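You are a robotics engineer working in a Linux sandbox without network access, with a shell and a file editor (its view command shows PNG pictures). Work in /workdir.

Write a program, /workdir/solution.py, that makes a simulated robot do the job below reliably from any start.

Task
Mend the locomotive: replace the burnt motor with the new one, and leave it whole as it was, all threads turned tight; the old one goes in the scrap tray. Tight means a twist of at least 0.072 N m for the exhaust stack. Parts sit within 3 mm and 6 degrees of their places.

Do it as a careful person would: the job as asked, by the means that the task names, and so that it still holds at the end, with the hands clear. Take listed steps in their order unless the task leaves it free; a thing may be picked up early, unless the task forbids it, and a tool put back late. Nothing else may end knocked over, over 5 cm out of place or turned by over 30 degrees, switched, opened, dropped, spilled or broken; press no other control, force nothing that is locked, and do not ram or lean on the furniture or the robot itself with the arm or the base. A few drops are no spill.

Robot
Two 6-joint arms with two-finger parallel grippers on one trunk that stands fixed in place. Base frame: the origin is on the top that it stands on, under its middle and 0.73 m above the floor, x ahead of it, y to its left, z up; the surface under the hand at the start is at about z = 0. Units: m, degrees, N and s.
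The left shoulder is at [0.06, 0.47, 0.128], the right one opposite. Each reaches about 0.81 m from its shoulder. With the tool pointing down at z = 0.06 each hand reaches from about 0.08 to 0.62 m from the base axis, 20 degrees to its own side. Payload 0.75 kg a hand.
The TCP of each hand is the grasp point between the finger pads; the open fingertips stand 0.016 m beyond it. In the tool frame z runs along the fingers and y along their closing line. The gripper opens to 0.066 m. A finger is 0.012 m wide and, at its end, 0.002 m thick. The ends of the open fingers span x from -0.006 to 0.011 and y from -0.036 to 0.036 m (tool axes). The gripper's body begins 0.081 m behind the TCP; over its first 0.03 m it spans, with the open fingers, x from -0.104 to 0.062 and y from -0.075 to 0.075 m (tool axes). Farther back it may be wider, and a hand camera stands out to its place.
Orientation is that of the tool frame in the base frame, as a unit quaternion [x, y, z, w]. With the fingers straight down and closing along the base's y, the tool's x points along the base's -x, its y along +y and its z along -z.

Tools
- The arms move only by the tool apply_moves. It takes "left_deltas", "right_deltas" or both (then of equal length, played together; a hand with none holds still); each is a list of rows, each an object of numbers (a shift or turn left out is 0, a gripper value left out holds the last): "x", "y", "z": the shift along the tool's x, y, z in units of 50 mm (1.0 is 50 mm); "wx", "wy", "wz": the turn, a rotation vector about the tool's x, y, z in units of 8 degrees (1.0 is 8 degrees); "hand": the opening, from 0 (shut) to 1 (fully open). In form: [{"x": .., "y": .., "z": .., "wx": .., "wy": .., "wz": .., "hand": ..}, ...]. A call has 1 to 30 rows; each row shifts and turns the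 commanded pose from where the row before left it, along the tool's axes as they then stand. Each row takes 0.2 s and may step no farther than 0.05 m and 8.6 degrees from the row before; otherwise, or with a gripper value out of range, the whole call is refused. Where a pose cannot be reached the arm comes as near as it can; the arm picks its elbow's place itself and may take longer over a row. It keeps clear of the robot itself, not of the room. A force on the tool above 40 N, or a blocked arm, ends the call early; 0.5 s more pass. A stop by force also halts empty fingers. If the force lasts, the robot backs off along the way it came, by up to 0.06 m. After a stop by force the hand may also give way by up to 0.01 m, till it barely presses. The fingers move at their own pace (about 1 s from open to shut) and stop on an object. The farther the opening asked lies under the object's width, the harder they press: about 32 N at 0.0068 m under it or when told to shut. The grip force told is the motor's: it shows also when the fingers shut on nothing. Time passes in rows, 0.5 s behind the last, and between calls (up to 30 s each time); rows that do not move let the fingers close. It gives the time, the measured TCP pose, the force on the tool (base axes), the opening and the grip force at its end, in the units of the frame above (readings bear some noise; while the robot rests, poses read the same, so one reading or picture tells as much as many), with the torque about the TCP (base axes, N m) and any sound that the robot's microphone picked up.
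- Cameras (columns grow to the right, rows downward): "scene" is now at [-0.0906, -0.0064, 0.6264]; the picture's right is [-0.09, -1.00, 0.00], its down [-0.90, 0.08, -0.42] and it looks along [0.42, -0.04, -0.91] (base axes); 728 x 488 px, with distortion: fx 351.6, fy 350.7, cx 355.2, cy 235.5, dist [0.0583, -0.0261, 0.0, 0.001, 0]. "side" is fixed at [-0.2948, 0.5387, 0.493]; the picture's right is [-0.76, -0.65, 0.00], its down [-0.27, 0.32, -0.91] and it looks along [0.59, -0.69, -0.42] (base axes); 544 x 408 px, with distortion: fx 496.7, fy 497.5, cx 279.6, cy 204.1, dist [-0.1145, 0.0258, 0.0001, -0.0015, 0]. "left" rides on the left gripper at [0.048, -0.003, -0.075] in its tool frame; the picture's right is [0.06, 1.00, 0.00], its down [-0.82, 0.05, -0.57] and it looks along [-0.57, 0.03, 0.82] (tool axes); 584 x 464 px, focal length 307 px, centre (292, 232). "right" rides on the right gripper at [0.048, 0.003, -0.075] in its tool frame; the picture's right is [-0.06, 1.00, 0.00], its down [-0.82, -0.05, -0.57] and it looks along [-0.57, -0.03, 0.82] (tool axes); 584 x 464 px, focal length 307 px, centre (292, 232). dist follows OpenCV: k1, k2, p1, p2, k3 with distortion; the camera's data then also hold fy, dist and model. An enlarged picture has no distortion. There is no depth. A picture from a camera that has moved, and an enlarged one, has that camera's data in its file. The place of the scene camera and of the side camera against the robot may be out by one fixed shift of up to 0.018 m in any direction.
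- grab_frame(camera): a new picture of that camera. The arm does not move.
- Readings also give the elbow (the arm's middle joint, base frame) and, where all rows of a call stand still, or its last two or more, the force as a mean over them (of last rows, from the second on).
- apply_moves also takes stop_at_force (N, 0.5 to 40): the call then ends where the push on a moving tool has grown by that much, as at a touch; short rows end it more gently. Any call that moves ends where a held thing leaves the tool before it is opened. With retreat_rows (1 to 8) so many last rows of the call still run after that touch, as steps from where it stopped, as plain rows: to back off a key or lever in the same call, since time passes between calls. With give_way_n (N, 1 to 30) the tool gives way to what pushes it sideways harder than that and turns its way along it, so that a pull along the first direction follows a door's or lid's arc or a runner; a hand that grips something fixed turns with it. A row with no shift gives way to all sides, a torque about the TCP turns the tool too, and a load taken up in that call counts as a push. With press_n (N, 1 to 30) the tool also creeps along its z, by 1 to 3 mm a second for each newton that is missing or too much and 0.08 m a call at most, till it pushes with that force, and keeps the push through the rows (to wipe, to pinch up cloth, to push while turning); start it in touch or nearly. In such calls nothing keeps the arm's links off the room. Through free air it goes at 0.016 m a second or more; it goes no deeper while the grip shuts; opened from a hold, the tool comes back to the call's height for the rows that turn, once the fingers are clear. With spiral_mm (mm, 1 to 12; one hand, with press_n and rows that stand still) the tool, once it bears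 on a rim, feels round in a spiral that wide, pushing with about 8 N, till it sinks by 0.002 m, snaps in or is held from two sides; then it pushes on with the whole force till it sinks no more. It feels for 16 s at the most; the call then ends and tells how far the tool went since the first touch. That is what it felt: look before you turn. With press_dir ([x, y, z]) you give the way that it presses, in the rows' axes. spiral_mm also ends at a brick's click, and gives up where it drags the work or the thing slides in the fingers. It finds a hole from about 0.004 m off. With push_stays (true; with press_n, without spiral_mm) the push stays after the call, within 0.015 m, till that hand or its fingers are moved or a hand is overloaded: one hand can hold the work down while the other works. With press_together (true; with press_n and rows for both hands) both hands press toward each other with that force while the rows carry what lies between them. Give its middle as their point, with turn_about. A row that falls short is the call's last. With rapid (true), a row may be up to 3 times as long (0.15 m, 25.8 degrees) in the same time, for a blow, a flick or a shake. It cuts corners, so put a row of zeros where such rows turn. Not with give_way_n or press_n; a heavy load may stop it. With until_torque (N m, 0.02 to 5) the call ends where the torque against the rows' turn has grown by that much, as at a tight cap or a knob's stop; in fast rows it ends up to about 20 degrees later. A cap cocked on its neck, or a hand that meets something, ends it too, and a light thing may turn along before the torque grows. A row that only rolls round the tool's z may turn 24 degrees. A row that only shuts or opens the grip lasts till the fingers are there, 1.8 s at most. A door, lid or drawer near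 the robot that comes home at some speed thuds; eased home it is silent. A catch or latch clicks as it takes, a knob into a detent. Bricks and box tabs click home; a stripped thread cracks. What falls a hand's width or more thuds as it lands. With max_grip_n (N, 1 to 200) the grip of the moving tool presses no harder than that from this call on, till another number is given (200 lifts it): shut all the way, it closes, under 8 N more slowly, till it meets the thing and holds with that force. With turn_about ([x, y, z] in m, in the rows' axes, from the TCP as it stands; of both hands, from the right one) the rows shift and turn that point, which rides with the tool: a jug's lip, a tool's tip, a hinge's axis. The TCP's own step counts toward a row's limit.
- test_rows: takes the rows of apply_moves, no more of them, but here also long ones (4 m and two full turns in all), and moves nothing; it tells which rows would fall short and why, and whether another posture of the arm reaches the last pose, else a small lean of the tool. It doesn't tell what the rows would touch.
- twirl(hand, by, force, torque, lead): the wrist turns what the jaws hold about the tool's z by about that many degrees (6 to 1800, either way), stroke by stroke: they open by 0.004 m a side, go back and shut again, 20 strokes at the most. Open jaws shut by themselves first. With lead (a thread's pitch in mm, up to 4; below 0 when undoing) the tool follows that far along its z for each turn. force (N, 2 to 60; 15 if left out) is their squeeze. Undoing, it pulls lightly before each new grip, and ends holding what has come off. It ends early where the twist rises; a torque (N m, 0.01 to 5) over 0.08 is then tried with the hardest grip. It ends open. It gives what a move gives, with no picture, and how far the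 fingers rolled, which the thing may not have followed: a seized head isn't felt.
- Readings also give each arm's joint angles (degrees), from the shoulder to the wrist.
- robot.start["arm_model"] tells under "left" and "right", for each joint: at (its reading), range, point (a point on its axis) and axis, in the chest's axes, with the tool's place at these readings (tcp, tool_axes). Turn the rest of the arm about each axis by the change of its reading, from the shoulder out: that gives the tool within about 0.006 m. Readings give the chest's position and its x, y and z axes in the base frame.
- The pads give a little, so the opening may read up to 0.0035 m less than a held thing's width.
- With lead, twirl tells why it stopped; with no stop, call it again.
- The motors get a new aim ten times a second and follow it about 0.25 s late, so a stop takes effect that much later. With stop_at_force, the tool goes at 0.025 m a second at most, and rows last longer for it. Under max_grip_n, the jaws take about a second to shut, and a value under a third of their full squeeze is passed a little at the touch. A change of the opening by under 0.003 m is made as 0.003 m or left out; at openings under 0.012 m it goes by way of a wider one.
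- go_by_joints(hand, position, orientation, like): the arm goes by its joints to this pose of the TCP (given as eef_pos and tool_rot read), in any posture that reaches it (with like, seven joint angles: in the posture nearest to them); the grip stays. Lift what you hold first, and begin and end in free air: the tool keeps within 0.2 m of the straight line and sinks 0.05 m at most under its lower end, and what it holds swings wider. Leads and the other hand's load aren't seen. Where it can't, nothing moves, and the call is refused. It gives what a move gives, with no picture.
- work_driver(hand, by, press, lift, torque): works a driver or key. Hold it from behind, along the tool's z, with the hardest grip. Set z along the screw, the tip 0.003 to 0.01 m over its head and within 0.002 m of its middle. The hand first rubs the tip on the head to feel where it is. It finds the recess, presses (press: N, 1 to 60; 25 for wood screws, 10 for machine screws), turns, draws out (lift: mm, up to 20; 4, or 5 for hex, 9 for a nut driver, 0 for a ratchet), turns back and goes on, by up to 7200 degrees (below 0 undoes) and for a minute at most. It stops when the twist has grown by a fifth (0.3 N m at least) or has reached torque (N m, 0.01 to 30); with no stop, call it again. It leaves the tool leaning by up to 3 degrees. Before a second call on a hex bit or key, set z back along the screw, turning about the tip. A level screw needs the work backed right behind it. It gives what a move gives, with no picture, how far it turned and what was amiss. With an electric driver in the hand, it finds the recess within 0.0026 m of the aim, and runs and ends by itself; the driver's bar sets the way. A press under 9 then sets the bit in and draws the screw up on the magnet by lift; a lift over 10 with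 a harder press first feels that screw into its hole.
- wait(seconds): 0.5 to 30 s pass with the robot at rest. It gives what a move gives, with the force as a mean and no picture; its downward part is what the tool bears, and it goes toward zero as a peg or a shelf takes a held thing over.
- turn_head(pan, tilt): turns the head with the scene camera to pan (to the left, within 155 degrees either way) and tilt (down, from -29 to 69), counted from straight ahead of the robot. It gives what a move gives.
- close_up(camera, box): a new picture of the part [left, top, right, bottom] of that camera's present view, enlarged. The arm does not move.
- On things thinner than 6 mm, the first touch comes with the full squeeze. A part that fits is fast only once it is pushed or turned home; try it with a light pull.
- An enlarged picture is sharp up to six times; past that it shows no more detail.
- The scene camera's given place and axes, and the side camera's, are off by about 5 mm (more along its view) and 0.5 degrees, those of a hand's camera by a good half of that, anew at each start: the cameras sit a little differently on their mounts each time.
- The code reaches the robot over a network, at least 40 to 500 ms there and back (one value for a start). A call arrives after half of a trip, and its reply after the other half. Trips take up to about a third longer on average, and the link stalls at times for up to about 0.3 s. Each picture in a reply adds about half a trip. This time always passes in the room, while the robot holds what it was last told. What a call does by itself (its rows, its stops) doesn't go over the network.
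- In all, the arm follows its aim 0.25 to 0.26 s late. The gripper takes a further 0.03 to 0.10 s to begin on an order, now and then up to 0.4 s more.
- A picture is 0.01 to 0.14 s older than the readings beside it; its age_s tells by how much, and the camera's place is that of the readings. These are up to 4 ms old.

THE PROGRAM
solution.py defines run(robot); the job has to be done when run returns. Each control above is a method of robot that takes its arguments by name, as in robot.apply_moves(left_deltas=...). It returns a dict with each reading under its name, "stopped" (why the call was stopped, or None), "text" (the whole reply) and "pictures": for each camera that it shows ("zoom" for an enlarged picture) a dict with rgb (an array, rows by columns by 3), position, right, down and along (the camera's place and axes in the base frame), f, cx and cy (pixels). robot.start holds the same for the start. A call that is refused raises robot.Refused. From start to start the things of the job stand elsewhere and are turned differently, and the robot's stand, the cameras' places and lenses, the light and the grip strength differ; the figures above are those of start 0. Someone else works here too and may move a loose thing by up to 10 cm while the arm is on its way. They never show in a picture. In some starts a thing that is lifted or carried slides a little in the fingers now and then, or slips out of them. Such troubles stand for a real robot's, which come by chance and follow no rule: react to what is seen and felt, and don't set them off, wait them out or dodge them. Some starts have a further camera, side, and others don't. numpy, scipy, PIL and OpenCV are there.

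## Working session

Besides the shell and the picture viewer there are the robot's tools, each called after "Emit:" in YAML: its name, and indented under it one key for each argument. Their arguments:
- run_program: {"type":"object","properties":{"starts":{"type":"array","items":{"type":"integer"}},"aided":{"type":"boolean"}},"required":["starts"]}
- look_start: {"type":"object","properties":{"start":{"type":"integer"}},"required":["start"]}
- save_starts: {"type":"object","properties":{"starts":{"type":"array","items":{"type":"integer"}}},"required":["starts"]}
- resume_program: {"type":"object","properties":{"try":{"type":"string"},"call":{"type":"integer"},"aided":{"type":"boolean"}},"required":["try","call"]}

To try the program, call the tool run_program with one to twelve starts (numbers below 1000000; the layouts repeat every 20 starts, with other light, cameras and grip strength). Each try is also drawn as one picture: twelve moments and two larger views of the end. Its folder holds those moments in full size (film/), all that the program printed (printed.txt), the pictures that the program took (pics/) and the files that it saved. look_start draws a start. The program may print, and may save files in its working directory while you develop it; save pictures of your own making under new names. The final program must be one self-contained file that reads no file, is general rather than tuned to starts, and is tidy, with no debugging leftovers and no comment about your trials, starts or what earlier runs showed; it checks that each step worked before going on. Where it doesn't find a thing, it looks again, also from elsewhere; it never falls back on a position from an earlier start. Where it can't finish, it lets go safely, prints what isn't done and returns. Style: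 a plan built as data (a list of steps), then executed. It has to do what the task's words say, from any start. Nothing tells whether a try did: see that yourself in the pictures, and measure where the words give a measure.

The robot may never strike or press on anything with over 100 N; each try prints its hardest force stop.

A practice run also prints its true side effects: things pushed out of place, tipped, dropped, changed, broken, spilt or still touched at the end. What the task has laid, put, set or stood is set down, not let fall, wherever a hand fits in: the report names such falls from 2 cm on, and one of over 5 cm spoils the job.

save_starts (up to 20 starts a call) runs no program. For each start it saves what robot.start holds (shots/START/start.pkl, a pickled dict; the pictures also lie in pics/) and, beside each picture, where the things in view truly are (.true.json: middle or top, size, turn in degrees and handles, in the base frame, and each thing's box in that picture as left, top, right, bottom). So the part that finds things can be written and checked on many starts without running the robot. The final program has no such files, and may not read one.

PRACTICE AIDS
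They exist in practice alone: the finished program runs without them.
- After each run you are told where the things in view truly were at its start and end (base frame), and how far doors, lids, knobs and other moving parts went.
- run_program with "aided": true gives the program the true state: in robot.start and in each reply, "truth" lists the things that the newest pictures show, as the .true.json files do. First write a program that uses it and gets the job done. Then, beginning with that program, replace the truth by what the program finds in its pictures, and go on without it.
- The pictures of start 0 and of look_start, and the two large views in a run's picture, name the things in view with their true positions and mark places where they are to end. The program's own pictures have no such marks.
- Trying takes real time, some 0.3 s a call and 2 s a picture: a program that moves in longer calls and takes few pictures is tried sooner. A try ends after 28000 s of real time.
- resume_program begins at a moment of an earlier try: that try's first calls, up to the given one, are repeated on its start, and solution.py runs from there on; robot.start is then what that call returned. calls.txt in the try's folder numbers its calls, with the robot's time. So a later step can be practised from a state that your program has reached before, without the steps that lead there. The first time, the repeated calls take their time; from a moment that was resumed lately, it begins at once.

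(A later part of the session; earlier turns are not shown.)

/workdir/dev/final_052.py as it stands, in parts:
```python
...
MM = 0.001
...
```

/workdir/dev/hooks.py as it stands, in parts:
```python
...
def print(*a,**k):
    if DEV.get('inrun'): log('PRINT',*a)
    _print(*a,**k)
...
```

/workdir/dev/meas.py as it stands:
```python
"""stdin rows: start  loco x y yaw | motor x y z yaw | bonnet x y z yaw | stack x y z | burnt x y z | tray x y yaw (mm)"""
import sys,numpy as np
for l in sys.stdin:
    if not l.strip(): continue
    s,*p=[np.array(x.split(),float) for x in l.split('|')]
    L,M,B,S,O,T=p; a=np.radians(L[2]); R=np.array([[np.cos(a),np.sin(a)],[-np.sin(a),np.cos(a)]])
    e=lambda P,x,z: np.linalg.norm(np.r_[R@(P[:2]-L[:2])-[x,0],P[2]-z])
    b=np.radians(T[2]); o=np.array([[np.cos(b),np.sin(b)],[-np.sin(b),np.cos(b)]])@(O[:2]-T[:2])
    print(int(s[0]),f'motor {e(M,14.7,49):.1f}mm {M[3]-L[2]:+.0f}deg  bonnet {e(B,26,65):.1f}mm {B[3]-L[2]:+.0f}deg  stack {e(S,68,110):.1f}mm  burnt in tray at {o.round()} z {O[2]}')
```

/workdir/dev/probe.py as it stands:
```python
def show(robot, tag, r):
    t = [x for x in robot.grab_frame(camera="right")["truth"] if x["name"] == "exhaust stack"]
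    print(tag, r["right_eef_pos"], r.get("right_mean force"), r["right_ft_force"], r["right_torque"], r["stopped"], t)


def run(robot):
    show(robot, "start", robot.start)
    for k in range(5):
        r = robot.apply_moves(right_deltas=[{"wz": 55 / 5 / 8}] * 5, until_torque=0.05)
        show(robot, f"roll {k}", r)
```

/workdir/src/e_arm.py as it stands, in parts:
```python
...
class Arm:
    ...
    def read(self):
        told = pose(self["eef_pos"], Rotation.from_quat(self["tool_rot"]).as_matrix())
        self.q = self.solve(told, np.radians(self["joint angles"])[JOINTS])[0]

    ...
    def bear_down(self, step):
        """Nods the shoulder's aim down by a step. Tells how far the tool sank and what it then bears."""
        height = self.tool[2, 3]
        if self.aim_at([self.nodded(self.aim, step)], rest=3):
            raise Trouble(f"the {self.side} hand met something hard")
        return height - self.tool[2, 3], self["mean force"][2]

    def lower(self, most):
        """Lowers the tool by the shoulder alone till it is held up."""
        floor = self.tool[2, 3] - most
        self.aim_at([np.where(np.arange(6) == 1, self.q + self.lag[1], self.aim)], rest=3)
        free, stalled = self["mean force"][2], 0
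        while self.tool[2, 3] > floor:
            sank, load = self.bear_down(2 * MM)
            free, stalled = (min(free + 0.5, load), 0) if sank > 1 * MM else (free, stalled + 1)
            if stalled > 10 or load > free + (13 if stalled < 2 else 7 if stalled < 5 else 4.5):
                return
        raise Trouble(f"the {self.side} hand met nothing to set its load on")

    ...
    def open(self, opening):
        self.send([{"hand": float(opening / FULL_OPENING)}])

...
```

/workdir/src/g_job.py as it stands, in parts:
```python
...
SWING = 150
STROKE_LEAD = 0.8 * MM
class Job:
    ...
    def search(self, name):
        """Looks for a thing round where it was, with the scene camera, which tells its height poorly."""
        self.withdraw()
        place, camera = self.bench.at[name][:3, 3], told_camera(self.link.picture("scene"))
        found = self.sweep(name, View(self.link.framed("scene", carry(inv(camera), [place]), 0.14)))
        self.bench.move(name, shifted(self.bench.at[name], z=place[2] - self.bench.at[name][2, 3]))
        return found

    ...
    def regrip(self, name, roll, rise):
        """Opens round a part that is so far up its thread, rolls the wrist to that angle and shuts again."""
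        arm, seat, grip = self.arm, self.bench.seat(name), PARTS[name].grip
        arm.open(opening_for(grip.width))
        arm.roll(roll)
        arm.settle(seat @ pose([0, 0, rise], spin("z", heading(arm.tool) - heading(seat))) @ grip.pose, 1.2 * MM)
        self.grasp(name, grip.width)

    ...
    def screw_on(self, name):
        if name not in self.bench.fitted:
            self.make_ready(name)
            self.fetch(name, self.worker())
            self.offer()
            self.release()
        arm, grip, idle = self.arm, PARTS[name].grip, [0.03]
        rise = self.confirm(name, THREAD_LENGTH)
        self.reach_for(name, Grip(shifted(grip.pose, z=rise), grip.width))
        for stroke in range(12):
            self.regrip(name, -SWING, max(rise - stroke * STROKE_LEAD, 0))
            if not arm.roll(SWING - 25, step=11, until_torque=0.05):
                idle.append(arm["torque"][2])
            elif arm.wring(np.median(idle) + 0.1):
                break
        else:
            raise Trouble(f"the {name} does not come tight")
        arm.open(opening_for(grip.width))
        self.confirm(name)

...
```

```bash
cd /workdir; cp solution.py dev/probe.py; cp dev/final_052.py solution.py
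```

```text
(no output)
```

```bash
cd /workdir; cat > solution.py <<'E'
def show(robot, tag, r):
    t = [(x["centre"], x["yaw"], x["tilt"]) for x in robot.grab_frame(camera="right")["truth"] if x["name"] in ("exhaust stack", "diesel locomotive")]
    print(tag, r["right_eef_pos"], r.get("right_mean force"), r["right_ft_force"], r["right_torque"], r["right_gripper_width"], r["stopped"], t)


def run(robot):
    show(robot, "start", robot.start)
    for k in range(8):
        r = robot.apply_moves(right_deltas=[{"z": 0.04}, {}, {}, {}])
        show(robot, f"down {k}", r)
        if r["right_mean force"][2] > 3:
            break
    for k in range(5):
        r = robot.apply_moves(right_deltas=[{"wz": 55 / 5 / 8}] * 5, until_torque=0.05)
        show(robot, f"roll {k}", r)
    show(robot, "open", robot.apply_moves(right_deltas=[{"hand": 0.5}]))
    show(robot, "back", robot.apply_moves(right_deltas=[{"wz": -275 / 14 / 8}] * 14))
E
```

```text
(no output)
```

Emit:
resume_program:
  try: "053_start216"
  call: 439
  aided: true

```text
start 216: the program ran to its end; ended at 847 s after 19 calls; force stops 0; side effects: none; picture: runs/057_start216/film.png
truly, at the start (base frame, m): diesel locomotive middle [0.287, -0.037, 0.056], turned -122.0 degrees; new motor middle [0.206, 0.227, 0.017], turned -90.0 degrees; engine bonnet middle [0.273, -0.059, 0.065], turned -122.0 degrees; exhaust stack middle [0.25, -0.094, 0.11], turned -122.0 degrees; scrap tray top [0.213, -0.328, 0.004], turned -110.0 degrees; locomotive leaflet middle [0.506, 0.027, 0.133], turned -93.0 degrees; scrap tray middle [0.213, -0.328, 0.013], turned -110.0 degrees; motor rest middle [0.206, 0.22, 0.005], turned -90.0 degrees
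truly, at the end (base frame, m): diesel locomotive middle [0.284, -0.038, 0.056], turned -123.0 degrees; engine bonnet middle [0.27, -0.06, 0.065], turned -122.0 degrees; exhaust stack middle [0.248, -0.096, 0.113], turned 100.0 degrees; burnt motor middle [0.209, -0.33, 0.015], turned -110.0 degrees; scrap tray top [0.213, -0.328, 0.004], turned -110.0 degrees; scrap tray middle [0.213, -0.328, 0.013], turned -110.0 degrees; locomotive leaflet middle [0.506, 0.027, 0.133], turned -93.0 degrees; motor rest middle [0.206, 0.22, 0.005], turned -90.0 degrees
start [0.2457, -0.0947, 0.1134] [0.63, 2.4, -0.74] [0.6, 2.7, -0.2] [-0.07, -0.01, 0.02] 0.0185 None [([0.286, -0.038, 0.056], -121.0, 0), ([0.251, -0.096, 0.114], 14.0, 0)]
down 0 [0.2458, -0.0944, 0.1136] [2.11, 5.4, 0.97] [3.1, 5.0, 1.5] [-0.25, 0.05, 0.01] 0.0185 None [([0.286, -0.038, 0.056], -121.0, 0), ([0.251, -0.096, 0.114], 14.0, 0)]
down 1 [0.2457, -0.0944, 0.1132] [1.8, 4.81, 3.42] [1.8, 4.1, 3.3] [-0.3, 0.09, -0.01] 0.0185 None [([0.286, -0.038, 0.056], -121.0, 0), ([0.251, -0.096, 0.114], 14.0, 0)]
roll 0 [0.2457, -0.0934, 0.1132] None [-0.3, -0.4, -0.5] [-0.06, 0.11, -0.01] 0.0185 None [([0.286, -0.039, 0.056], -121.0, 0), ([0.251, -0.097, 0.114], -40.0, 0)]
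roll 1 [0.2464, -0.0931, 0.1131] None [2.2, 4.2, -0.2] [-0.03, 0.03, 0.01] 0.0185 None [([0.285, -0.04, 0.056], -121.0, 0), ([0.25, -0.098, 0.114], -95.0, 0)]
roll 2 [0.2469, -0.0933, 0.1129] None [1.4, 2.1, 0.1] [0.09, -0.05, 0.0] 0.0185 None [([0.284, -0.04, 0.056], -121.0, 0), ([0.249, -0.098, 0.114], -150.0, 0)]
roll 3 [0.2465, -0.0942, 0.1128] None [2.5, 3.2, -0.9] [-0.11, -0.09, 0.07] 0.0185 None [([0.284, -0.039, 0.056], -122.0, 0), ([0.248, -0.097, 0.113], 155.0, 0)]
roll 4 [0.2454, -0.0946, 0.1128] None [0.1, 0.6, -0.2] [-0.06, -0.06, 0.04] 0.0185 None [([0.284, -0.038, 0.056], -123.0, 0), ([0.248, -0.095, 0.114], 100.0, 0)]
open [0.2455, -0.0944, 0.113] [-0.64, -0.6, -1.97] [-1.0, -1.5, -2.2] [-0.08, 0.0, 0.04] 0.0326 None [([0.284, -0.038, 0.056], -123.0, 0), ([0.248, -0.096, 0.113], 100.0, 0)]
back [0.2459, -0.0937, 0.1137] None [0.2, 2.7, -1.5] [0.07, -0.06, 0.03] 0.0326 None [([0.284, -0.038, 0.056], -123.0, 0), ([0.248, -0.096, 0.113], 100.0, 0)]
```

```bash
cd /workdir; cp solution.py dev/probe.py; cp dev/final_052.py solution.py; sed -n 80,140p dev/hooks.py | cut -c1-220; grep -n "FRICTION_PLAY =" -A2 solution.py; grep -n "self.lag = " solution.py; grep -n "def opening_for" -A4 solution.py
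```

```text
    setattr(cls,name,f)
around(Arm,'settle',lambda s,r,n,T,*a:log('   settle',n,pr(inv(T)@s.tool)))
around(Arm,'shut',lambda s,r,n,*a:log('   shut',s.width,s['grip_force']))
around(Arm,'calibrate',lambda s,r,n,*a:log('   calib',round(r[1],2),pr(r[0]),np.degrees(s.bias).round(1),pr(s.mount)))
_bear=Arm.bear_down
def _bear2(self,*a,**k):
    r=_bear(self,*a,**k)
    DEV.setdefault('trace',[]).append(f"{self.tool[2,3]*1000:.1f}/{r[1]:.0f}")
    return r
Arm.bear_down=_bear2
for _n in ('lower','press'):
    around(Arm,_n,lambda s,r,n,*a,_n=_n:log('   '+_n,r,' '.join(DEV.pop('trace',[]))))
_follow=Arm.follow
def _follow2(self,path,*a,**k):
    r=_follow(self,path,*a,**k)
    if DEV.get('fol'): log('      follow want',np.degrees(path[-1]-path[0]),'short',np.degrees(path[-1]-self.q),'lag',np.degrees(self.lag[:,:3]).ravel())
    return r
Arm.follow=_follow2
for _n in ('find','search','hunt','reach_for','lift','offer','confirm','release','recover','park'):
    around(Job,_n,None,lambda s,*a,_n=_n,**k:log(' ',_n,s.arm.side,*[x for x in a if isinstance(x,str)]))
def dn(T): return (-T[2,:3]).round(2)
def after_choose(s,r,n,name,rather):
    arm,lie,grip=r
    if grip is None: return log('  choose',name,arm.side,'NO GRIP')
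    log('  choose',name,arm.side,'w',round(grip.width*1000),'pt',(carry(grip.pose,PADS[:3,3])*1000).round(),'tool down',dn(lie@grip.pose),'part down',dn(lie),'rest',dn(best_rest(name,grip)[2]),'usual' if grip is PARTS[na
around(Job,'choose',after_choose)
_study=Job.study
def _study2(self,name,lead):
    DEV['quiet']=True; DEV['views']=[]; t=time.process_time()
    try: r=_study(self,name,lead)
    finally: DEV['quiet']=False
    DEV['st']=DEV.get('st',0)+1
    log(f"  H{DEV['st']:02d} study {name} lead",pr(lead)[:3],f'score {r[0]:.2f} mid',(carry(r[1],SHAPES[name].middle)*1000).round(),'down',dn(r[1]),tstr(name),f'{time.process_time()-t:.0f}s')
    for k,v in enumerate(DEV['views']): dump(v,f"H{DEV['st']:02d}_{k}",shape=(SHAPES[name].solids,SHAPES[name].lines),guess=lead,unsure=FAIR,fit=(r[1],r[0],0,0),name_=name,truth=DEV.get('truth'),bench=copy.deepcopy(vars(
    return r
Job.study=_study2
_views=Job.views_of
def _views2(self,name,T,height,radius):
    for v in _views(self,name,T,height,radius):
        DEV.setdefault('views',[]).append(v)
        if radius>0.3:
            DEV['ov']=DEV.get('ov',0)+1; dump(v,f"O{DEV['ov']:02d}",shape=(SHAPES[name].solids,SHAPES[name].lines),guess=T,unsure=FAIR,fit=(T,0,0,0),name_=name,truth=DEV.get('truth'),bench=copy.deepcopy(vars(self.bench))
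        yield v
Job.views_of=_views2
around(Job,'spots',lambda s,r,n,*a:log('  spots',*[pr(T)[:3].round() for T in r]))
around(Job,'free_spot',lambda s,r,n,*a:log('  spot',pr(r)))
def after_recover(s,r,n):
    if DEV.get('truth') is not None and not s.held and 0:
        s.link.picture('scene'); log('   TRUTH',*[f"{k.split()[-1]}{tstr(k)}" for k in list(PARTS)+[LOCO]])
around(Job,'recover',after_recover)
def save_state(job,k):
    arms=[{n:v for n,v in vars(a).items() if n!='link'} for a in job.arms]
    rest={n:v for n,v in vars(job).items() if n not in('link','arms','arm','bench')}
    pickle.dump(dict(calls=DEV['calls'],arms=arms,arm=job.arms.index(job.arm),bench=vars(job.bench),rest=rest,start={k:v for k,v in job.link.robot.start.items()} if k==0 else None),open(f'S{k}.pkl','wb'))
def load_state(robot,folder,k,origin=None):
    st=pickle.load(open(f'/workdir/runs/{origin or folder}/S0.pkl','rb'))['start']; d=pickle.load(open(f'/workdir/runs/{folder}/S{k}.pkl','rb'))
    class R:
        start=st; Refused=robot.Refused
        def __getattr__(s,n): return getattr(robot,n)
    job=Job(R()); job.link.reading=robot.start; save_state(job,0)
    for a,v in zip(job.arms,d['arms']): vars(a).update(v)
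788:FRICTION_PLAY = np.radians([0.2, 1.1, 0.35, 0.22, 0.3, 0.22])
789-BIAS_SPREAD = np.radians([1.0, 1.0, 1.2, 2.0, 2.0, 3.0, 1.5, 2.0, 4.0, 4.0])
790-MOUNT_SPREAD = np.r_[np.array([0.6, 0.15, 0.3]) * MM, np.radians([0.4, 0.4, 0.4])]
847:        self.lag = np.array([-FRICTION_PLAY, FRICTION_PLAY])
1022:            self.lag = self.lag.mean(0) + [-play, play]
712:def opening_for(width):
713-    return min(width + 12 * MM, FULL_OPENING)
714-
715-
716-def hand_boxes(opening):
```

```bash
cd /workdir; python - <<'E'
import glob,re,numpy as np
rows=[]
for f in sorted(glob.glob('runs/0[45]*/trace.txt')):
    L=open(f).read().split('\n'); first=True
    for i,l in enumerate(L):
        p=l.split()
        if len(p)>4 and p[1]=='apply' and p[2] in('25','26') and 'exhaust' not in l:
            def parse(l):
                a=[np.array(x.replace(',',' ').split(),float) for x in re.findall(r'\[([^\]]*)\]',l)[:5]]
                w=float(re.search(r' w (\S+)',l)[1]); return a,w
            try: (b,w0),(c,w1)=parse(L[i-1]),parse(l)
            except Exception as e: continue
            if 0.016<w0<0.021 and abs(c[3][5]-b[3][5])>200:
                rows.append((first,c[0][2]-b[0][2],b[1][2],*(b[4]-b[3])[1:3],c[1][2])); first=False
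R=np.array(rows,float)
for nm,S in (('first',R[R[:,0]==1]),('later',R[R[:,0]==0])):
    print(nm,len(S),'dz pct',np.percentile(S[:,1],[0,5,25,50,75,95,100]).round(1),'Fz pct',np.percentile(S[:,2],[0,5,25,50,75,95,100]).round(1))
    print(' corr dz with Fz, shoulder, elbow',[np.corrcoef(S[:,1],S[:,k])[0,1].round(2) for k in (2,3,4)])
    for lo,hi in((-20,-4),(-4,-2),(-2,0),(0,2),(2,4),(4,6),(6,20)):
        m=(S[:,2]>=lo)&(S[:,2]<hi)
        if m.any(): print('  Fz',lo,hi,'n',m.sum(),'dz mean',S[m,1].mean().round(1),'max',S[m,1].max().round(1),'min',S[m,1].min().round(1),'shoulder',S[m,3].mean().round(2),'elbow',S[m,4].mean().round(2))
E
```

```text
first 40 dz pct [-1.  -1.  -0.8 -0.7 -0.6 -0.4 -0.4] Fz pct [-1.4 -0.6 -0.1  0.4  2.1  4.3  8.9]
 corr dz with Fz, shoulder, elbow [np.float64(-0.14), np.float64(-0.05), np.float64(-0.32)]
  Fz -2 0 n 11 dz mean -0.6 max -0.4 min -0.8 shoulder 0.48 elbow 0.23
  Fz 0 2 n 17 dz mean -0.7 max -0.4 min -1.0 shoulder 0.22 elbow 0.26
  Fz 2 4 n 9 dz mean -0.7 max -0.6 min -0.8 shoulder 0.31 elbow -0.09
  Fz 4 6 n 2 dz mean -0.6 max -0.5 min -0.7 shoulder 0.0 elbow 0.35
  Fz 6 20 n 1 dz mean -0.8 max -0.8 min -0.8 shoulder 0.4 elbow 0.8
later 160 dz pct [-1.1 -0.9 -0.7 -0.7 -0.5 -0.3  0.3] Fz pct [-1.3 -0.7 -0.1  0.5  2.4  5.2  8.6]
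 corr dz with Fz, shoulder, elbow [np.float64(-0.16), np.float64(0.15), np.float64(-0.06)]
  Fz -2 0 n 42 dz mean -0.6 max -0.3 min -0.9 shoulder 0.07 elbow 0.14
  Fz 0 2 n 72 dz mean -0.6 max 0.3 min -1.0 shoulder 0.25 elbow 0.15
  Fz 2 4 n 31 dz mean -0.7 max -0.3 min -1.0 shoulder 0.38 elbow 0.35
  Fz 4 6 n 11 dz mean -0.7 max -0.5 min -1.1 shoulder 0.79 elbow 0.27
  Fz 6 20 n 4 dz mean -0.7 max -0.2 min -0.9 shoulder 1.52 elbow -0.15
```

```bash
cd /workdir; python - <<'E'
def rep(f,a,b):
    s=open(f).read(); assert s.count(a)==1,(f,s.count(a)); open(f,'w').write(s.replace(a,b))
rep('src/e_arm.py','''    def lower(self, most):
''','''    def push_lightly(self):
        """Bears down with a few newtons, so that the tool cannot creep up."""
        for _ in range(4):
            if self.bear_down(2 * MM)[1] > 3:
                return

    def lower(self, most):
''')
rep('src/g_job.py','''            self.regrip(name, -SWING, max(rise - stroke * STROKE_LEAD, 0))
''','''            self.regrip(name, -SWING, max(rise - stroke * STROKE_LEAD, 0))
            if stroke == 0:  # Till its thread has caught, the part only rests on the stud.
                arm.push_lightly()
''')
E
cat src/*.py > solution.py; python3 -m py_compile solution.py; diff dev/final_052.py solution.py; awk 'length>120' solution.py | wc -l; cp solution.py dev/final_058.py
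```

```text
1066a1067,1072
>     def push_lightly(self):
>         """Bears down with a few newtons, so that the tool cannot creep up."""
>         for _ in range(4):
>             if self.bear_down(2 * MM)[1] > 3:
>                 return
> 
1922a1929,1930
>             if stroke == 0:  # Till its thread has caught, the part only rests on the stud.
>                 arm.push_lightly()
0
```

Emit:
run_program:
  starts: [232,233,234,235,236,237,238,239,240,241,242,243]

```text
start 232: the program ran to its end; ended at 874 s after 448 calls; force stops 0; side effects: none; picture: runs/058_start232/film.png
truly, at the start (base frame, m): diesel locomotive middle [0.234, -0.039, 0.056], turned -114.0 degrees; new motor middle [0.306, 0.227, 0.017], turned -90.0 degrees; engine bonnet middle [0.223, -0.063, 0.065], turned -114.0 degrees; exhaust stack middle [0.206, -0.101, 0.11], turned -114.0 degrees; scrap tray top [0.294, -0.304, 0.004], turned -112.0 degrees; scrap tray middle [0.294, -0.304, 0.013], turned -112.0 degrees; motor rest middle [0.306, 0.22, 0.005], turned -90.0 degrees; locomotive leaflet middle [0.624, -0.107, 0.133], turned -88.0 degrees
truly, at the end (base frame, m): diesel locomotive middle [0.232, -0.041, 0.056], turned -116.0 degrees; new motor middle [0.225, -0.053, 0.049], turned -116.0 degrees; engine bonnet middle [0.221, -0.064, 0.065], turned -116.0 degrees; exhaust stack middle [0.202, -0.102, 0.11], turned 6.0 degrees; burnt motor middle [0.29, -0.303, 0.015], turned -112.0 degrees; scrap tray top [0.294, -0.304, 0.004], turned -112.0 degrees; scrap tray middle [0.294, -0.304, 0.013], turned -112.0 degrees; motor rest middle [0.306, 0.22, 0.005], turned -90.0 degrees
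The locomotive is mended.

start 233: the program ran to its end; ended at 1130 s after 478 calls; force stops 0; side effects: none; picture: runs/058_start233/film.png
truly, at the start (base frame, m): diesel locomotive middle [0.404, -0.095, 0.056], turned -56.0 degrees; new motor middle [0.306, 0.227, 0.017], turned -90.0 degrees; engine bonnet middle [0.418, -0.117, 0.065], turned -56.0 degrees; exhaust stack middle [0.442, -0.152, 0.11], turned -56.0 degrees; scrap tray top [0.32, -0.348, 0.004], turned -115.0 degrees; scrap tray middle [0.32, -0.348, 0.013], turned -115.0 degrees; motor rest middle [0.306, 0.22, 0.005], turned -90.0 degrees; locomotive leaflet middle [0.618, -0.072, 0.133], turned -90.0 degrees
truly, at the end (base frame, m): diesel locomotive middle [0.405, -0.095, 0.056], turned -56.0 degrees; new motor middle [0.414, -0.108, 0.049], turned -56.0 degrees; engine bonnet middle [0.419, -0.117, 0.065], turned -56.0 degrees; exhaust stack middle [0.443, -0.152, 0.11], turned 144.0 degrees; burnt motor middle [0.316, -0.348, 0.015], turned -116.0 degrees; scrap tray top [0.32, -0.348, 0.004], turned -115.0 degrees; scrap tray middle [0.32, -0.348, 0.013], turned -115.0 degrees; motor rest middle [0.306, 0.22, 0.005], turned -90.0 degrees
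Trying to press the motor clip home: the motor clip has slid in the fingers.
The locomotive is mended.

start 234: the program ran to its end; ended at 1089 s after 475 calls; force stops 0; side effects: none; picture: runs/058_start234/film.png
truly, at the start (base frame, m): diesel locomotive middle [0.22, 0.0, 0.056], turned -156.0 degrees; new motor middle [0.306, 0.227, 0.017], turned -90.0 degrees; engine bonnet middle [0.197, -0.011, 0.065], turned -156.0 degrees; exhaust stack middle [0.158, -0.028, 0.11], turned -156.0 degrees; scrap tray top [0.301, -0.278, 0.004], turned -85.0 degrees; scrap tray middle [0.301, -0.278, 0.013], turned -85.0 degrees; motor rest middle [0.306, 0.22, 0.005], turned -90.0 degrees; locomotive leaflet middle [0.573, -0.08, 0.133], turned -99.0 degrees
truly, at the end (base frame, m): diesel locomotive middle [0.219, 0.001, 0.056], turned -156.0 degrees; new motor middle [0.206, -0.004, 0.049], turned -156.0 degrees; engine bonnet middle [0.196, -0.009, 0.065], turned -156.0 degrees; exhaust stack middle [0.157, -0.026, 0.11], turned -91.0 degrees; burnt motor middle [0.297, -0.278, 0.015], turned -86.0 degrees; scrap tray top [0.301, -0.278, 0.004], turned -85.0 degrees; scrap tray middle [0.301, -0.278, 0.013], turned -85.0 degrees; motor rest middle [0.306, 0.22, 0.005], turned -90.0 degrees
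The locomotive is mended.

start 235: the program ran to its end; ended at 1268 s after 508 calls; force stops 0; side effects: none; picture: runs/058_start235/film.png
truly, at the start (base frame, m): diesel locomotive middle [0.292, -0.056, 0.056], turned -72.0 degrees; new motor middle [0.306, 0.227, 0.017], turned -90.0 degrees; engine bonnet middle [0.3, -0.08, 0.065], turned -72.0 degrees; exhaust stack middle [0.313, -0.12, 0.11], turned -72.0 degrees; scrap tray top [0.284, -0.304, 0.004], turned -81.0 degrees; scrap tray middle [0.284, -0.304, 0.013], turned -81.0 degrees; locomotive leaflet middle [0.563, -0.082, 0.133], turned -108.0 degrees; motor rest middle [0.306, 0.22, 0.005], turned -90.0 degrees
truly, at the end (base frame, m): diesel locomotive middle [0.294, -0.057, 0.056], turned -75.0 degrees; new motor middle [0.298, -0.071, 0.049], turned -75.0 degrees; engine bonnet middle [0.301, -0.082, 0.065], turned -75.0 degrees; exhaust stack middle [0.312, -0.122, 0.11], turned 97.0 degrees; burnt motor middle [0.281, -0.305, 0.015], turned -82.0 degrees; scrap tray top [0.284, -0.304, 0.004], turned -81.0 degrees; scrap tray middle [0.284, -0.304, 0.013], turned -81.0 degrees; motor rest middle [0.306, 0.22, 0.005], turned -90.0 degrees
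The locomotive is mended.

start 236: the program ran to its end; ended at 959 s after 433 calls; force stops 0; side effects: none; picture: runs/058_start236/film.png
truly, at the start (base frame, m): diesel locomotive middle [0.287, -0.037, 0.056], turned -122.0 degrees; new motor middle [0.206, 0.227, 0.017], turned -90.0 degrees; engine bonnet middle [0.273, -0.058, 0.065], turned -122.0 degrees; exhaust stack middle [0.25, -0.094, 0.11], turned -122.0 degrees; scrap tray top [0.213, -0.328, 0.004], turned -110.0 degrees; locomotive leaflet middle [0.506, 0.027, 0.133], turned -93.0 degrees; scrap tray middle [0.213, -0.328, 0.013], turned -110.0 degrees; motor rest middle [0.206, 0.22, 0.005], turned -90.0 degrees
truly, at the end (base frame, m): diesel locomotive middle [0.285, -0.039, 0.056], turned -123.0 degrees; new motor middle [0.277, -0.052, 0.049], turned -123.0 degrees; engine bonnet middle [0.271, -0.061, 0.065], turned -123.0 degrees; exhaust stack middle [0.248, -0.096, 0.11], turned -1.0 degrees; burnt motor middle [0.209, -0.329, 0.015], turned -110.0 degrees; scrap tray top [0.213, -0.328, 0.004], turned -110.0 degrees; scrap tray middle [0.213, -0.328, 0.013], turned -110.0 degrees; motor rest middle [0.206, 0.22, 0.005], turned -90.0 degrees
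The locomotive is mended.

start 237: the program ran to its end; ended at 1138 s after 514 calls; force stops 0; side effects: none; picture: runs/058_start237/film.png
truly, at the start (base frame, m): diesel locomotive middle [0.324, -0.079, 0.056], turned -21.0 degrees; new motor middle [0.306, 0.227, 0.017], turned -90.0 degrees; engine bonnet middle [0.348, -0.088, 0.065], turned -21.0 degrees; exhaust stack middle [0.388, -0.103, 0.11], turned -21.0 degrees; scrap tray top [0.355, -0.355, 0.004], turned -83.0 degrees; motor rest middle [0.306, 0.22, 0.005], turned -90.0 degrees; scrap tray middle [0.355, -0.355, 0.013], turned -83.0 degrees; locomotive leaflet middle [0.595, 0.011, 0.133], turned -96.0 degrees
truly, at the end (base frame, m): diesel locomotive middle [0.325, -0.08, 0.056], turned -21.0 degrees; new motor middle [0.339, -0.084, 0.049], turned -21.0 degrees; engine bonnet middle [0.349, -0.089, 0.065], turned -21.0 degrees; exhaust stack middle [0.388, -0.104, 0.11], turned 163.0 degrees; burnt motor middle [0.352, -0.354, 0.015], turned -83.0 degrees; scrap tray top [0.356, -0.355, 0.004], turned -83.0 degrees; scrap tray middle [0.356, -0.355, 0.013], turned -83.0 degrees; motor rest middle [0.306, 0.22, 0.005], turned -90.0 degrees
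Trying to fit the new motor: the new motor does not sit right.
The locomotive is mended.

start 238: the program ran to its end; ended at 979 s after 438 calls; force stops 0; side effects: none; picture: runs/058_start238/film.png
truly, at the start (base frame, m): diesel locomotive middle [0.261, -0.096, 0.056], turned -38.0 degrees; new motor middle [0.306, 0.227, 0.017], turned -90.0 degrees; engine bonnet middle [0.281, -0.112, 0.065], turned -38.0 degrees; exhaust stack middle [0.315, -0.138, 0.11], turned -38.0 degrees; scrap tray top [0.345, -0.348, 0.004], turned -107.0 degrees; scrap tray middle [0.345, -0.348, 0.013], turned -107.0 degrees; motor rest middle [0.306, 0.22, 0.005], turned -90.0 degrees
truly, at the end (base frame, m): diesel locomotive middle [0.262, -0.098, 0.056], turned -37.0 degrees; new motor middle [0.274, -0.106, 0.049], turned -36.0 degrees; engine bonnet middle [0.283, -0.113, 0.065], turned -37.0 degrees; exhaust stack middle [0.316, -0.138, 0.11], turned 179.0 degrees; burnt motor middle [0.342, -0.348, 0.015], turned -107.0 degrees; scrap tray top [0.345, -0.348, 0.004], turned -107.0 degrees; scrap tray middle [0.345, -0.348, 0.013], turned -107.0 degrees; motor rest middle [0.306, 0.22, 0.005], turned -90.0 degrees
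The locomotive is mended.

start 239: the program ran to its end; ended at 1066 s after 476 calls; force stops 0; side effects: none; picture: runs/058_start239/film.png
truly, at the start (base frame, m): diesel locomotive middle [0.283, -0.022, 0.056], turned -126.0 degrees; new motor middle [0.306, 0.227, 0.017], turned -90.0 degrees; engine bonnet middle [0.268, -0.043, 0.065], turned -126.0 degrees; exhaust stack middle [0.243, -0.077, 0.11], turned -126.0 degrees; scrap tray top [0.294, -0.334, 0.004], turned -95.0 degrees; scrap tray middle [0.294, -0.334, 0.013], turned -95.0 degrees; motor rest middle [0.306, 0.22, 0.005], turned -90.0 degrees; locomotive leaflet middle [0.575, -0.013, 0.133], turned -92.0 degrees
truly, at the end (base frame, m): diesel locomotive middle [0.281, -0.023, 0.056], turned -126.0 degrees; new motor middle [0.271, -0.035, 0.049], turned -126.0 degrees; engine bonnet middle [0.265, -0.044, 0.065], turned -126.0 degrees; exhaust stack middle [0.241, -0.078, 0.11], turned -4.0 degrees; burnt motor middle [0.289, -0.332, 0.015], turned -96.0 degrees; scrap tray top [0.294, -0.333, 0.004], turned -95.0 degrees; scrap tray middle [0.294, -0.333, 0.013], turned -95.0 degrees; motor rest middle [0.306, 0.22, 0.005], turned -90.0 degrees
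The locomotive is mended.

start 240: the program ran to its end; ended at 1153 s after 487 calls; force stops 0; side effects: none; picture: runs/058_start240/film.png
truly, at the start (base frame, m): diesel locomotive middle [0.217, -0.034, 0.056], turned -66.0 degrees; new motor middle [0.206, 0.227, 0.017], turned -90.0 degrees; engine bonnet middle [0.228, -0.058, 0.065], turned -66.0 degrees; exhaust stack middle [0.245, -0.096, 0.11], turned -66.0 degrees; scrap tray top [0.258, -0.271, 0.004], turned -107.0 degrees; locomotive leaflet middle [0.469, -0.071, 0.133], turned -86.0 degrees; motor rest middle [0.206, 0.22, 0.005], turned -90.0 degrees; scrap tray middle [0.258, -0.271, 0.013], turned -107.0 degrees
truly, at the end (base frame, m): diesel locomotive middle [0.221, -0.036, 0.056], turned -65.0 degrees; new motor middle [0.227, -0.05, 0.049], turned -65.0 degrees; engine bonnet middle [0.232, -0.06, 0.065], turned -65.0 degrees; exhaust stack middle [0.249, -0.098, 0.11], turned 115.0 degrees; burnt motor middle [0.256, -0.272, 0.015], turned -107.0 degrees; scrap tray top [0.258, -0.271, 0.004], turned -107.0 degrees; scrap tray middle [0.258, -0.271, 0.013], turned -107.0 degrees; motor rest middle [0.206, 0.22, 0.005], turned -90.0 degrees; locomotive leaflet middle [0.469, -0.071, 0.133], turned -86.0 degrees
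The locomotive is mended.

start 241: the program ran to its end; ended at 1027 s after 453 calls; force stops 0; side effects: none; picture: runs/058_start241/film.png
truly, at the start (base frame, m): diesel locomotive middle [0.16, -0.055, 0.056], turned -84.0 degrees; new motor middle [0.256, 0.227, 0.017], turned -90.0 degrees; engine bonnet middle [0.163, -0.081, 0.065], turned -84.0 degrees; exhaust stack middle [0.167, -0.123, 0.11], turned -84.0 degrees; scrap tray top [0.254, -0.305, 0.004], turned -88.0 degrees; scrap tray middle [0.254, -0.305, 0.013], turned -88.0 degrees; locomotive leaflet middle [0.56, -0.139, 0.133], turned -85.0 degrees; motor rest middle [0.256, 0.22, 0.005], turned -90.0 degrees
truly, at the end (base frame, m): diesel locomotive middle [0.164, -0.059, 0.056], turned -85.0 degrees; new motor middle [0.165, -0.073, 0.049], turned -85.0 degrees; engine bonnet middle [0.167, -0.085, 0.065], turned -85.0 degrees; exhaust stack middle [0.17, -0.127, 0.11], turned 56.0 degrees; burnt motor middle [0.254, -0.307, 0.015], turned -89.0 degrees; scrap tray top [0.254, -0.305, 0.004], turned -88.0 degrees; scrap tray middle [0.254, -0.305, 0.013], turned -88.0 degrees; motor rest middle [0.256, 0.22, 0.005], turned -90.0 degrees; locomotive leaflet middle [0.56, -0.139, 0.133], turned -85.0 degrees
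The locomotive is mended.

start 242: the program ran to its end; ended at 940 s after 427 calls; force stops 0; side effects: none; picture: runs/058_start242/film.png
truly, at the start (base frame, m): diesel locomotive middle [0.181, -0.067, 0.056], turned -70.0 degrees; new motor middle [0.106, 0.227, 0.017], turned -90.0 degrees; engine bonnet middle [0.19, -0.091, 0.065], turned -70.0 degrees; exhaust stack middle [0.204, -0.131, 0.11], turned -70.0 degrees; scrap tray top [0.155, -0.291, 0.004], turned -91.0 degrees; scrap tray middle [0.155, -0.291, 0.013], turned -91.0 degrees; locomotive leaflet middle [0.426, -0.097, 0.133], turned -89.0 degrees
truly, at the end (base frame, m): diesel locomotive middle [0.182, -0.068, 0.056], turned -71.0 degrees; new motor middle [0.186, -0.083, 0.049], turned -72.0 degrees; engine bonnet middle [0.191, -0.093, 0.065], turned -71.0 degrees; exhaust stack middle [0.204, -0.133, 0.11], turned 111.0 degrees; burnt motor middle [0.151, -0.295, 0.015], turned -91.0 degrees; scrap tray top [0.155, -0.291, 0.004], turned -91.0 degrees; scrap tray middle [0.155, -0.291, 0.013], turned -91.0 degrees; motor rest middle [0.106, 0.22, 0.005], turned -90.0 degrees; locomotive leaflet middle [0.426, -0.097, 0.133], turned -89.0 degrees
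The locomotive is mended.

start 243: the program ran to its end; ended at 964 s after 463 calls; force stops 0; side effects: none; picture: runs/058_start243/film.png
truly, at the start (base frame, m): diesel locomotive middle [0.248, -0.037, 0.056], turned -116.0 degrees; new motor middle [0.306, 0.227, 0.017], turned -90.0 degrees; engine bonnet middle [0.236, -0.06, 0.065], turned -116.0 degrees; exhaust stack middle [0.218, -0.098, 0.11], turned -116.0 degrees; scrap tray top [0.362, -0.283, 0.004], turned -84.0 degrees; scrap tray middle [0.362, -0.283, 0.013], turned -84.0 degrees; motor rest middle [0.306, 0.22, 0.005], turned -90.0 degrees; locomotive leaflet middle [0.611, -0.073, 0.133], turned -93.0 degrees
truly, at the end (base frame, m): diesel locomotive middle [0.247, -0.038, 0.056], turned -115.0 degrees; new motor middle [0.24, -0.051, 0.049], turned -115.0 degrees; engine bonnet middle [0.236, -0.062, 0.065], turned -115.0 degrees; exhaust stack middle [0.218, -0.1, 0.11], turned 7.0 degrees; burnt motor middle [0.359, -0.284, 0.015], turned -84.0 degrees; scrap tray top [0.362, -0.283, 0.004], turned -84.0 degrees; scrap tray middle [0.362, -0.283, 0.013], turned -84.0 degrees; motor rest middle [0.306, 0.22, 0.005], turned -90.0 degrees
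The locomotive is mended.
```

```bash
cd /workdir; python dev/meas.py <<'E'
232|232 -41 -116|225 -53 49 -116|221 -64 65 -116|202 -102 110|290 -303 15|294 -304 -112
233|405 -95 -56|414 -108 49 -56|419 -117 65 -56|443 -152 110|316 -348 15|320 -348 -115
234|219 1 -156|206 -4 49 -156|196 -9 65 -156|157 -26 110|297 -278 15|301 -278 -85
235|294 -57 -75|298 -71 49 -75|301 -82 65 -75|312 -122 110|281 -305 15|284 -304 -81
236|285 -39 -123|277 -52 49 -123|271 -61 65 -123|248 -96 110|209 -329 15|213 -328 -110
237|325 -80 -21|339 -84 49 -21|349 -89 65 -21|388 -104 110|352 -354 15|356 -355 -83
238|262 -98 -37|274 -106 49 -36|283 -113 65 -37|316 -138 110|342 -348 15|345 -348 -107
239|281 -23 -126|271 -35 49 -126|265 -44 65 -126|241 -78 110|289 -332 15|294 -333 -95
240|221 -36 -65|227 -50 49 -65|232 -60 65 -65|249 -98 110|256 -272 15|258 -271 -107
241|164 -59 -85|165 -73 49 -85|167 -85 65 -85|170 -127 110|254 -307 15|254 -305 -88
242|182 -68 -71|186 -83 49 -72|191 -93 65 -71|204 -133 110|151 -295 15|155 -291 -91
243|247 -38 -115|240 -51 49 -115|236 -62 65 -115|218 -100 110|359 -284 15|362 -283 -84
E
```

```text
232 motor 1.3mm +0deg  bonnet 0.5mm +0deg  stack 0.2mm  burnt in tray at [ 1. -4.] z 15.0
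233 motor 1.1mm +0deg  bonnet 0.7mm +0deg  stack 0.6mm  burnt in tray at [ 2. -4.] z 15.0
234 motor 1.1mm +0deg  bonnet 0.9mm +0deg  stack 0.7mm  burnt in tray at [-0. -4.] z 15.0
235 motor 0.3mm +0deg  bonnet 0.3mm +0deg  stack 0.8mm  burnt in tray at [ 1. -3.] z 15.0
236 motor 0.7mm +0deg  bonnet 0.3mm +0deg  stack 0.0mm  burnt in tray at [ 2. -3.] z 15.0
237 motor 1.3mm +0deg  bonnet 0.4mm +0deg  stack 0.6mm  burnt in tray at [-1. -4.] z 15.0
238 motor 0.9mm +1deg  bonnet 0.7mm +0deg  stack 1.0mm  burnt in tray at [ 1. -3.] z 15.0
239 motor 1.4mm +0deg  bonnet 0.7mm +0deg  stack 0.0mm  burnt in tray at [-1. -5.] z 15.0
240 motor 0.7mm +0deg  bonnet 0.4mm +0deg  stack 0.8mm  burnt in tray at [ 2. -2.] z 15.0
241 motor 0.7mm +0deg  bonnet 0.7mm +0deg  stack 0.3mm  burnt in tray at [ 2. -0.] z 15.0
242 motor 1.4mm -1deg  bonnet 0.7mm +0deg  stack 0.7mm  burnt in tray at [ 4. -4.] z 15.0
243 motor 0.9mm +0deg  bonnet 0.4mm +0deg  stack 0.5mm  burnt in tray at [ 1. -3.] z 15.0
```

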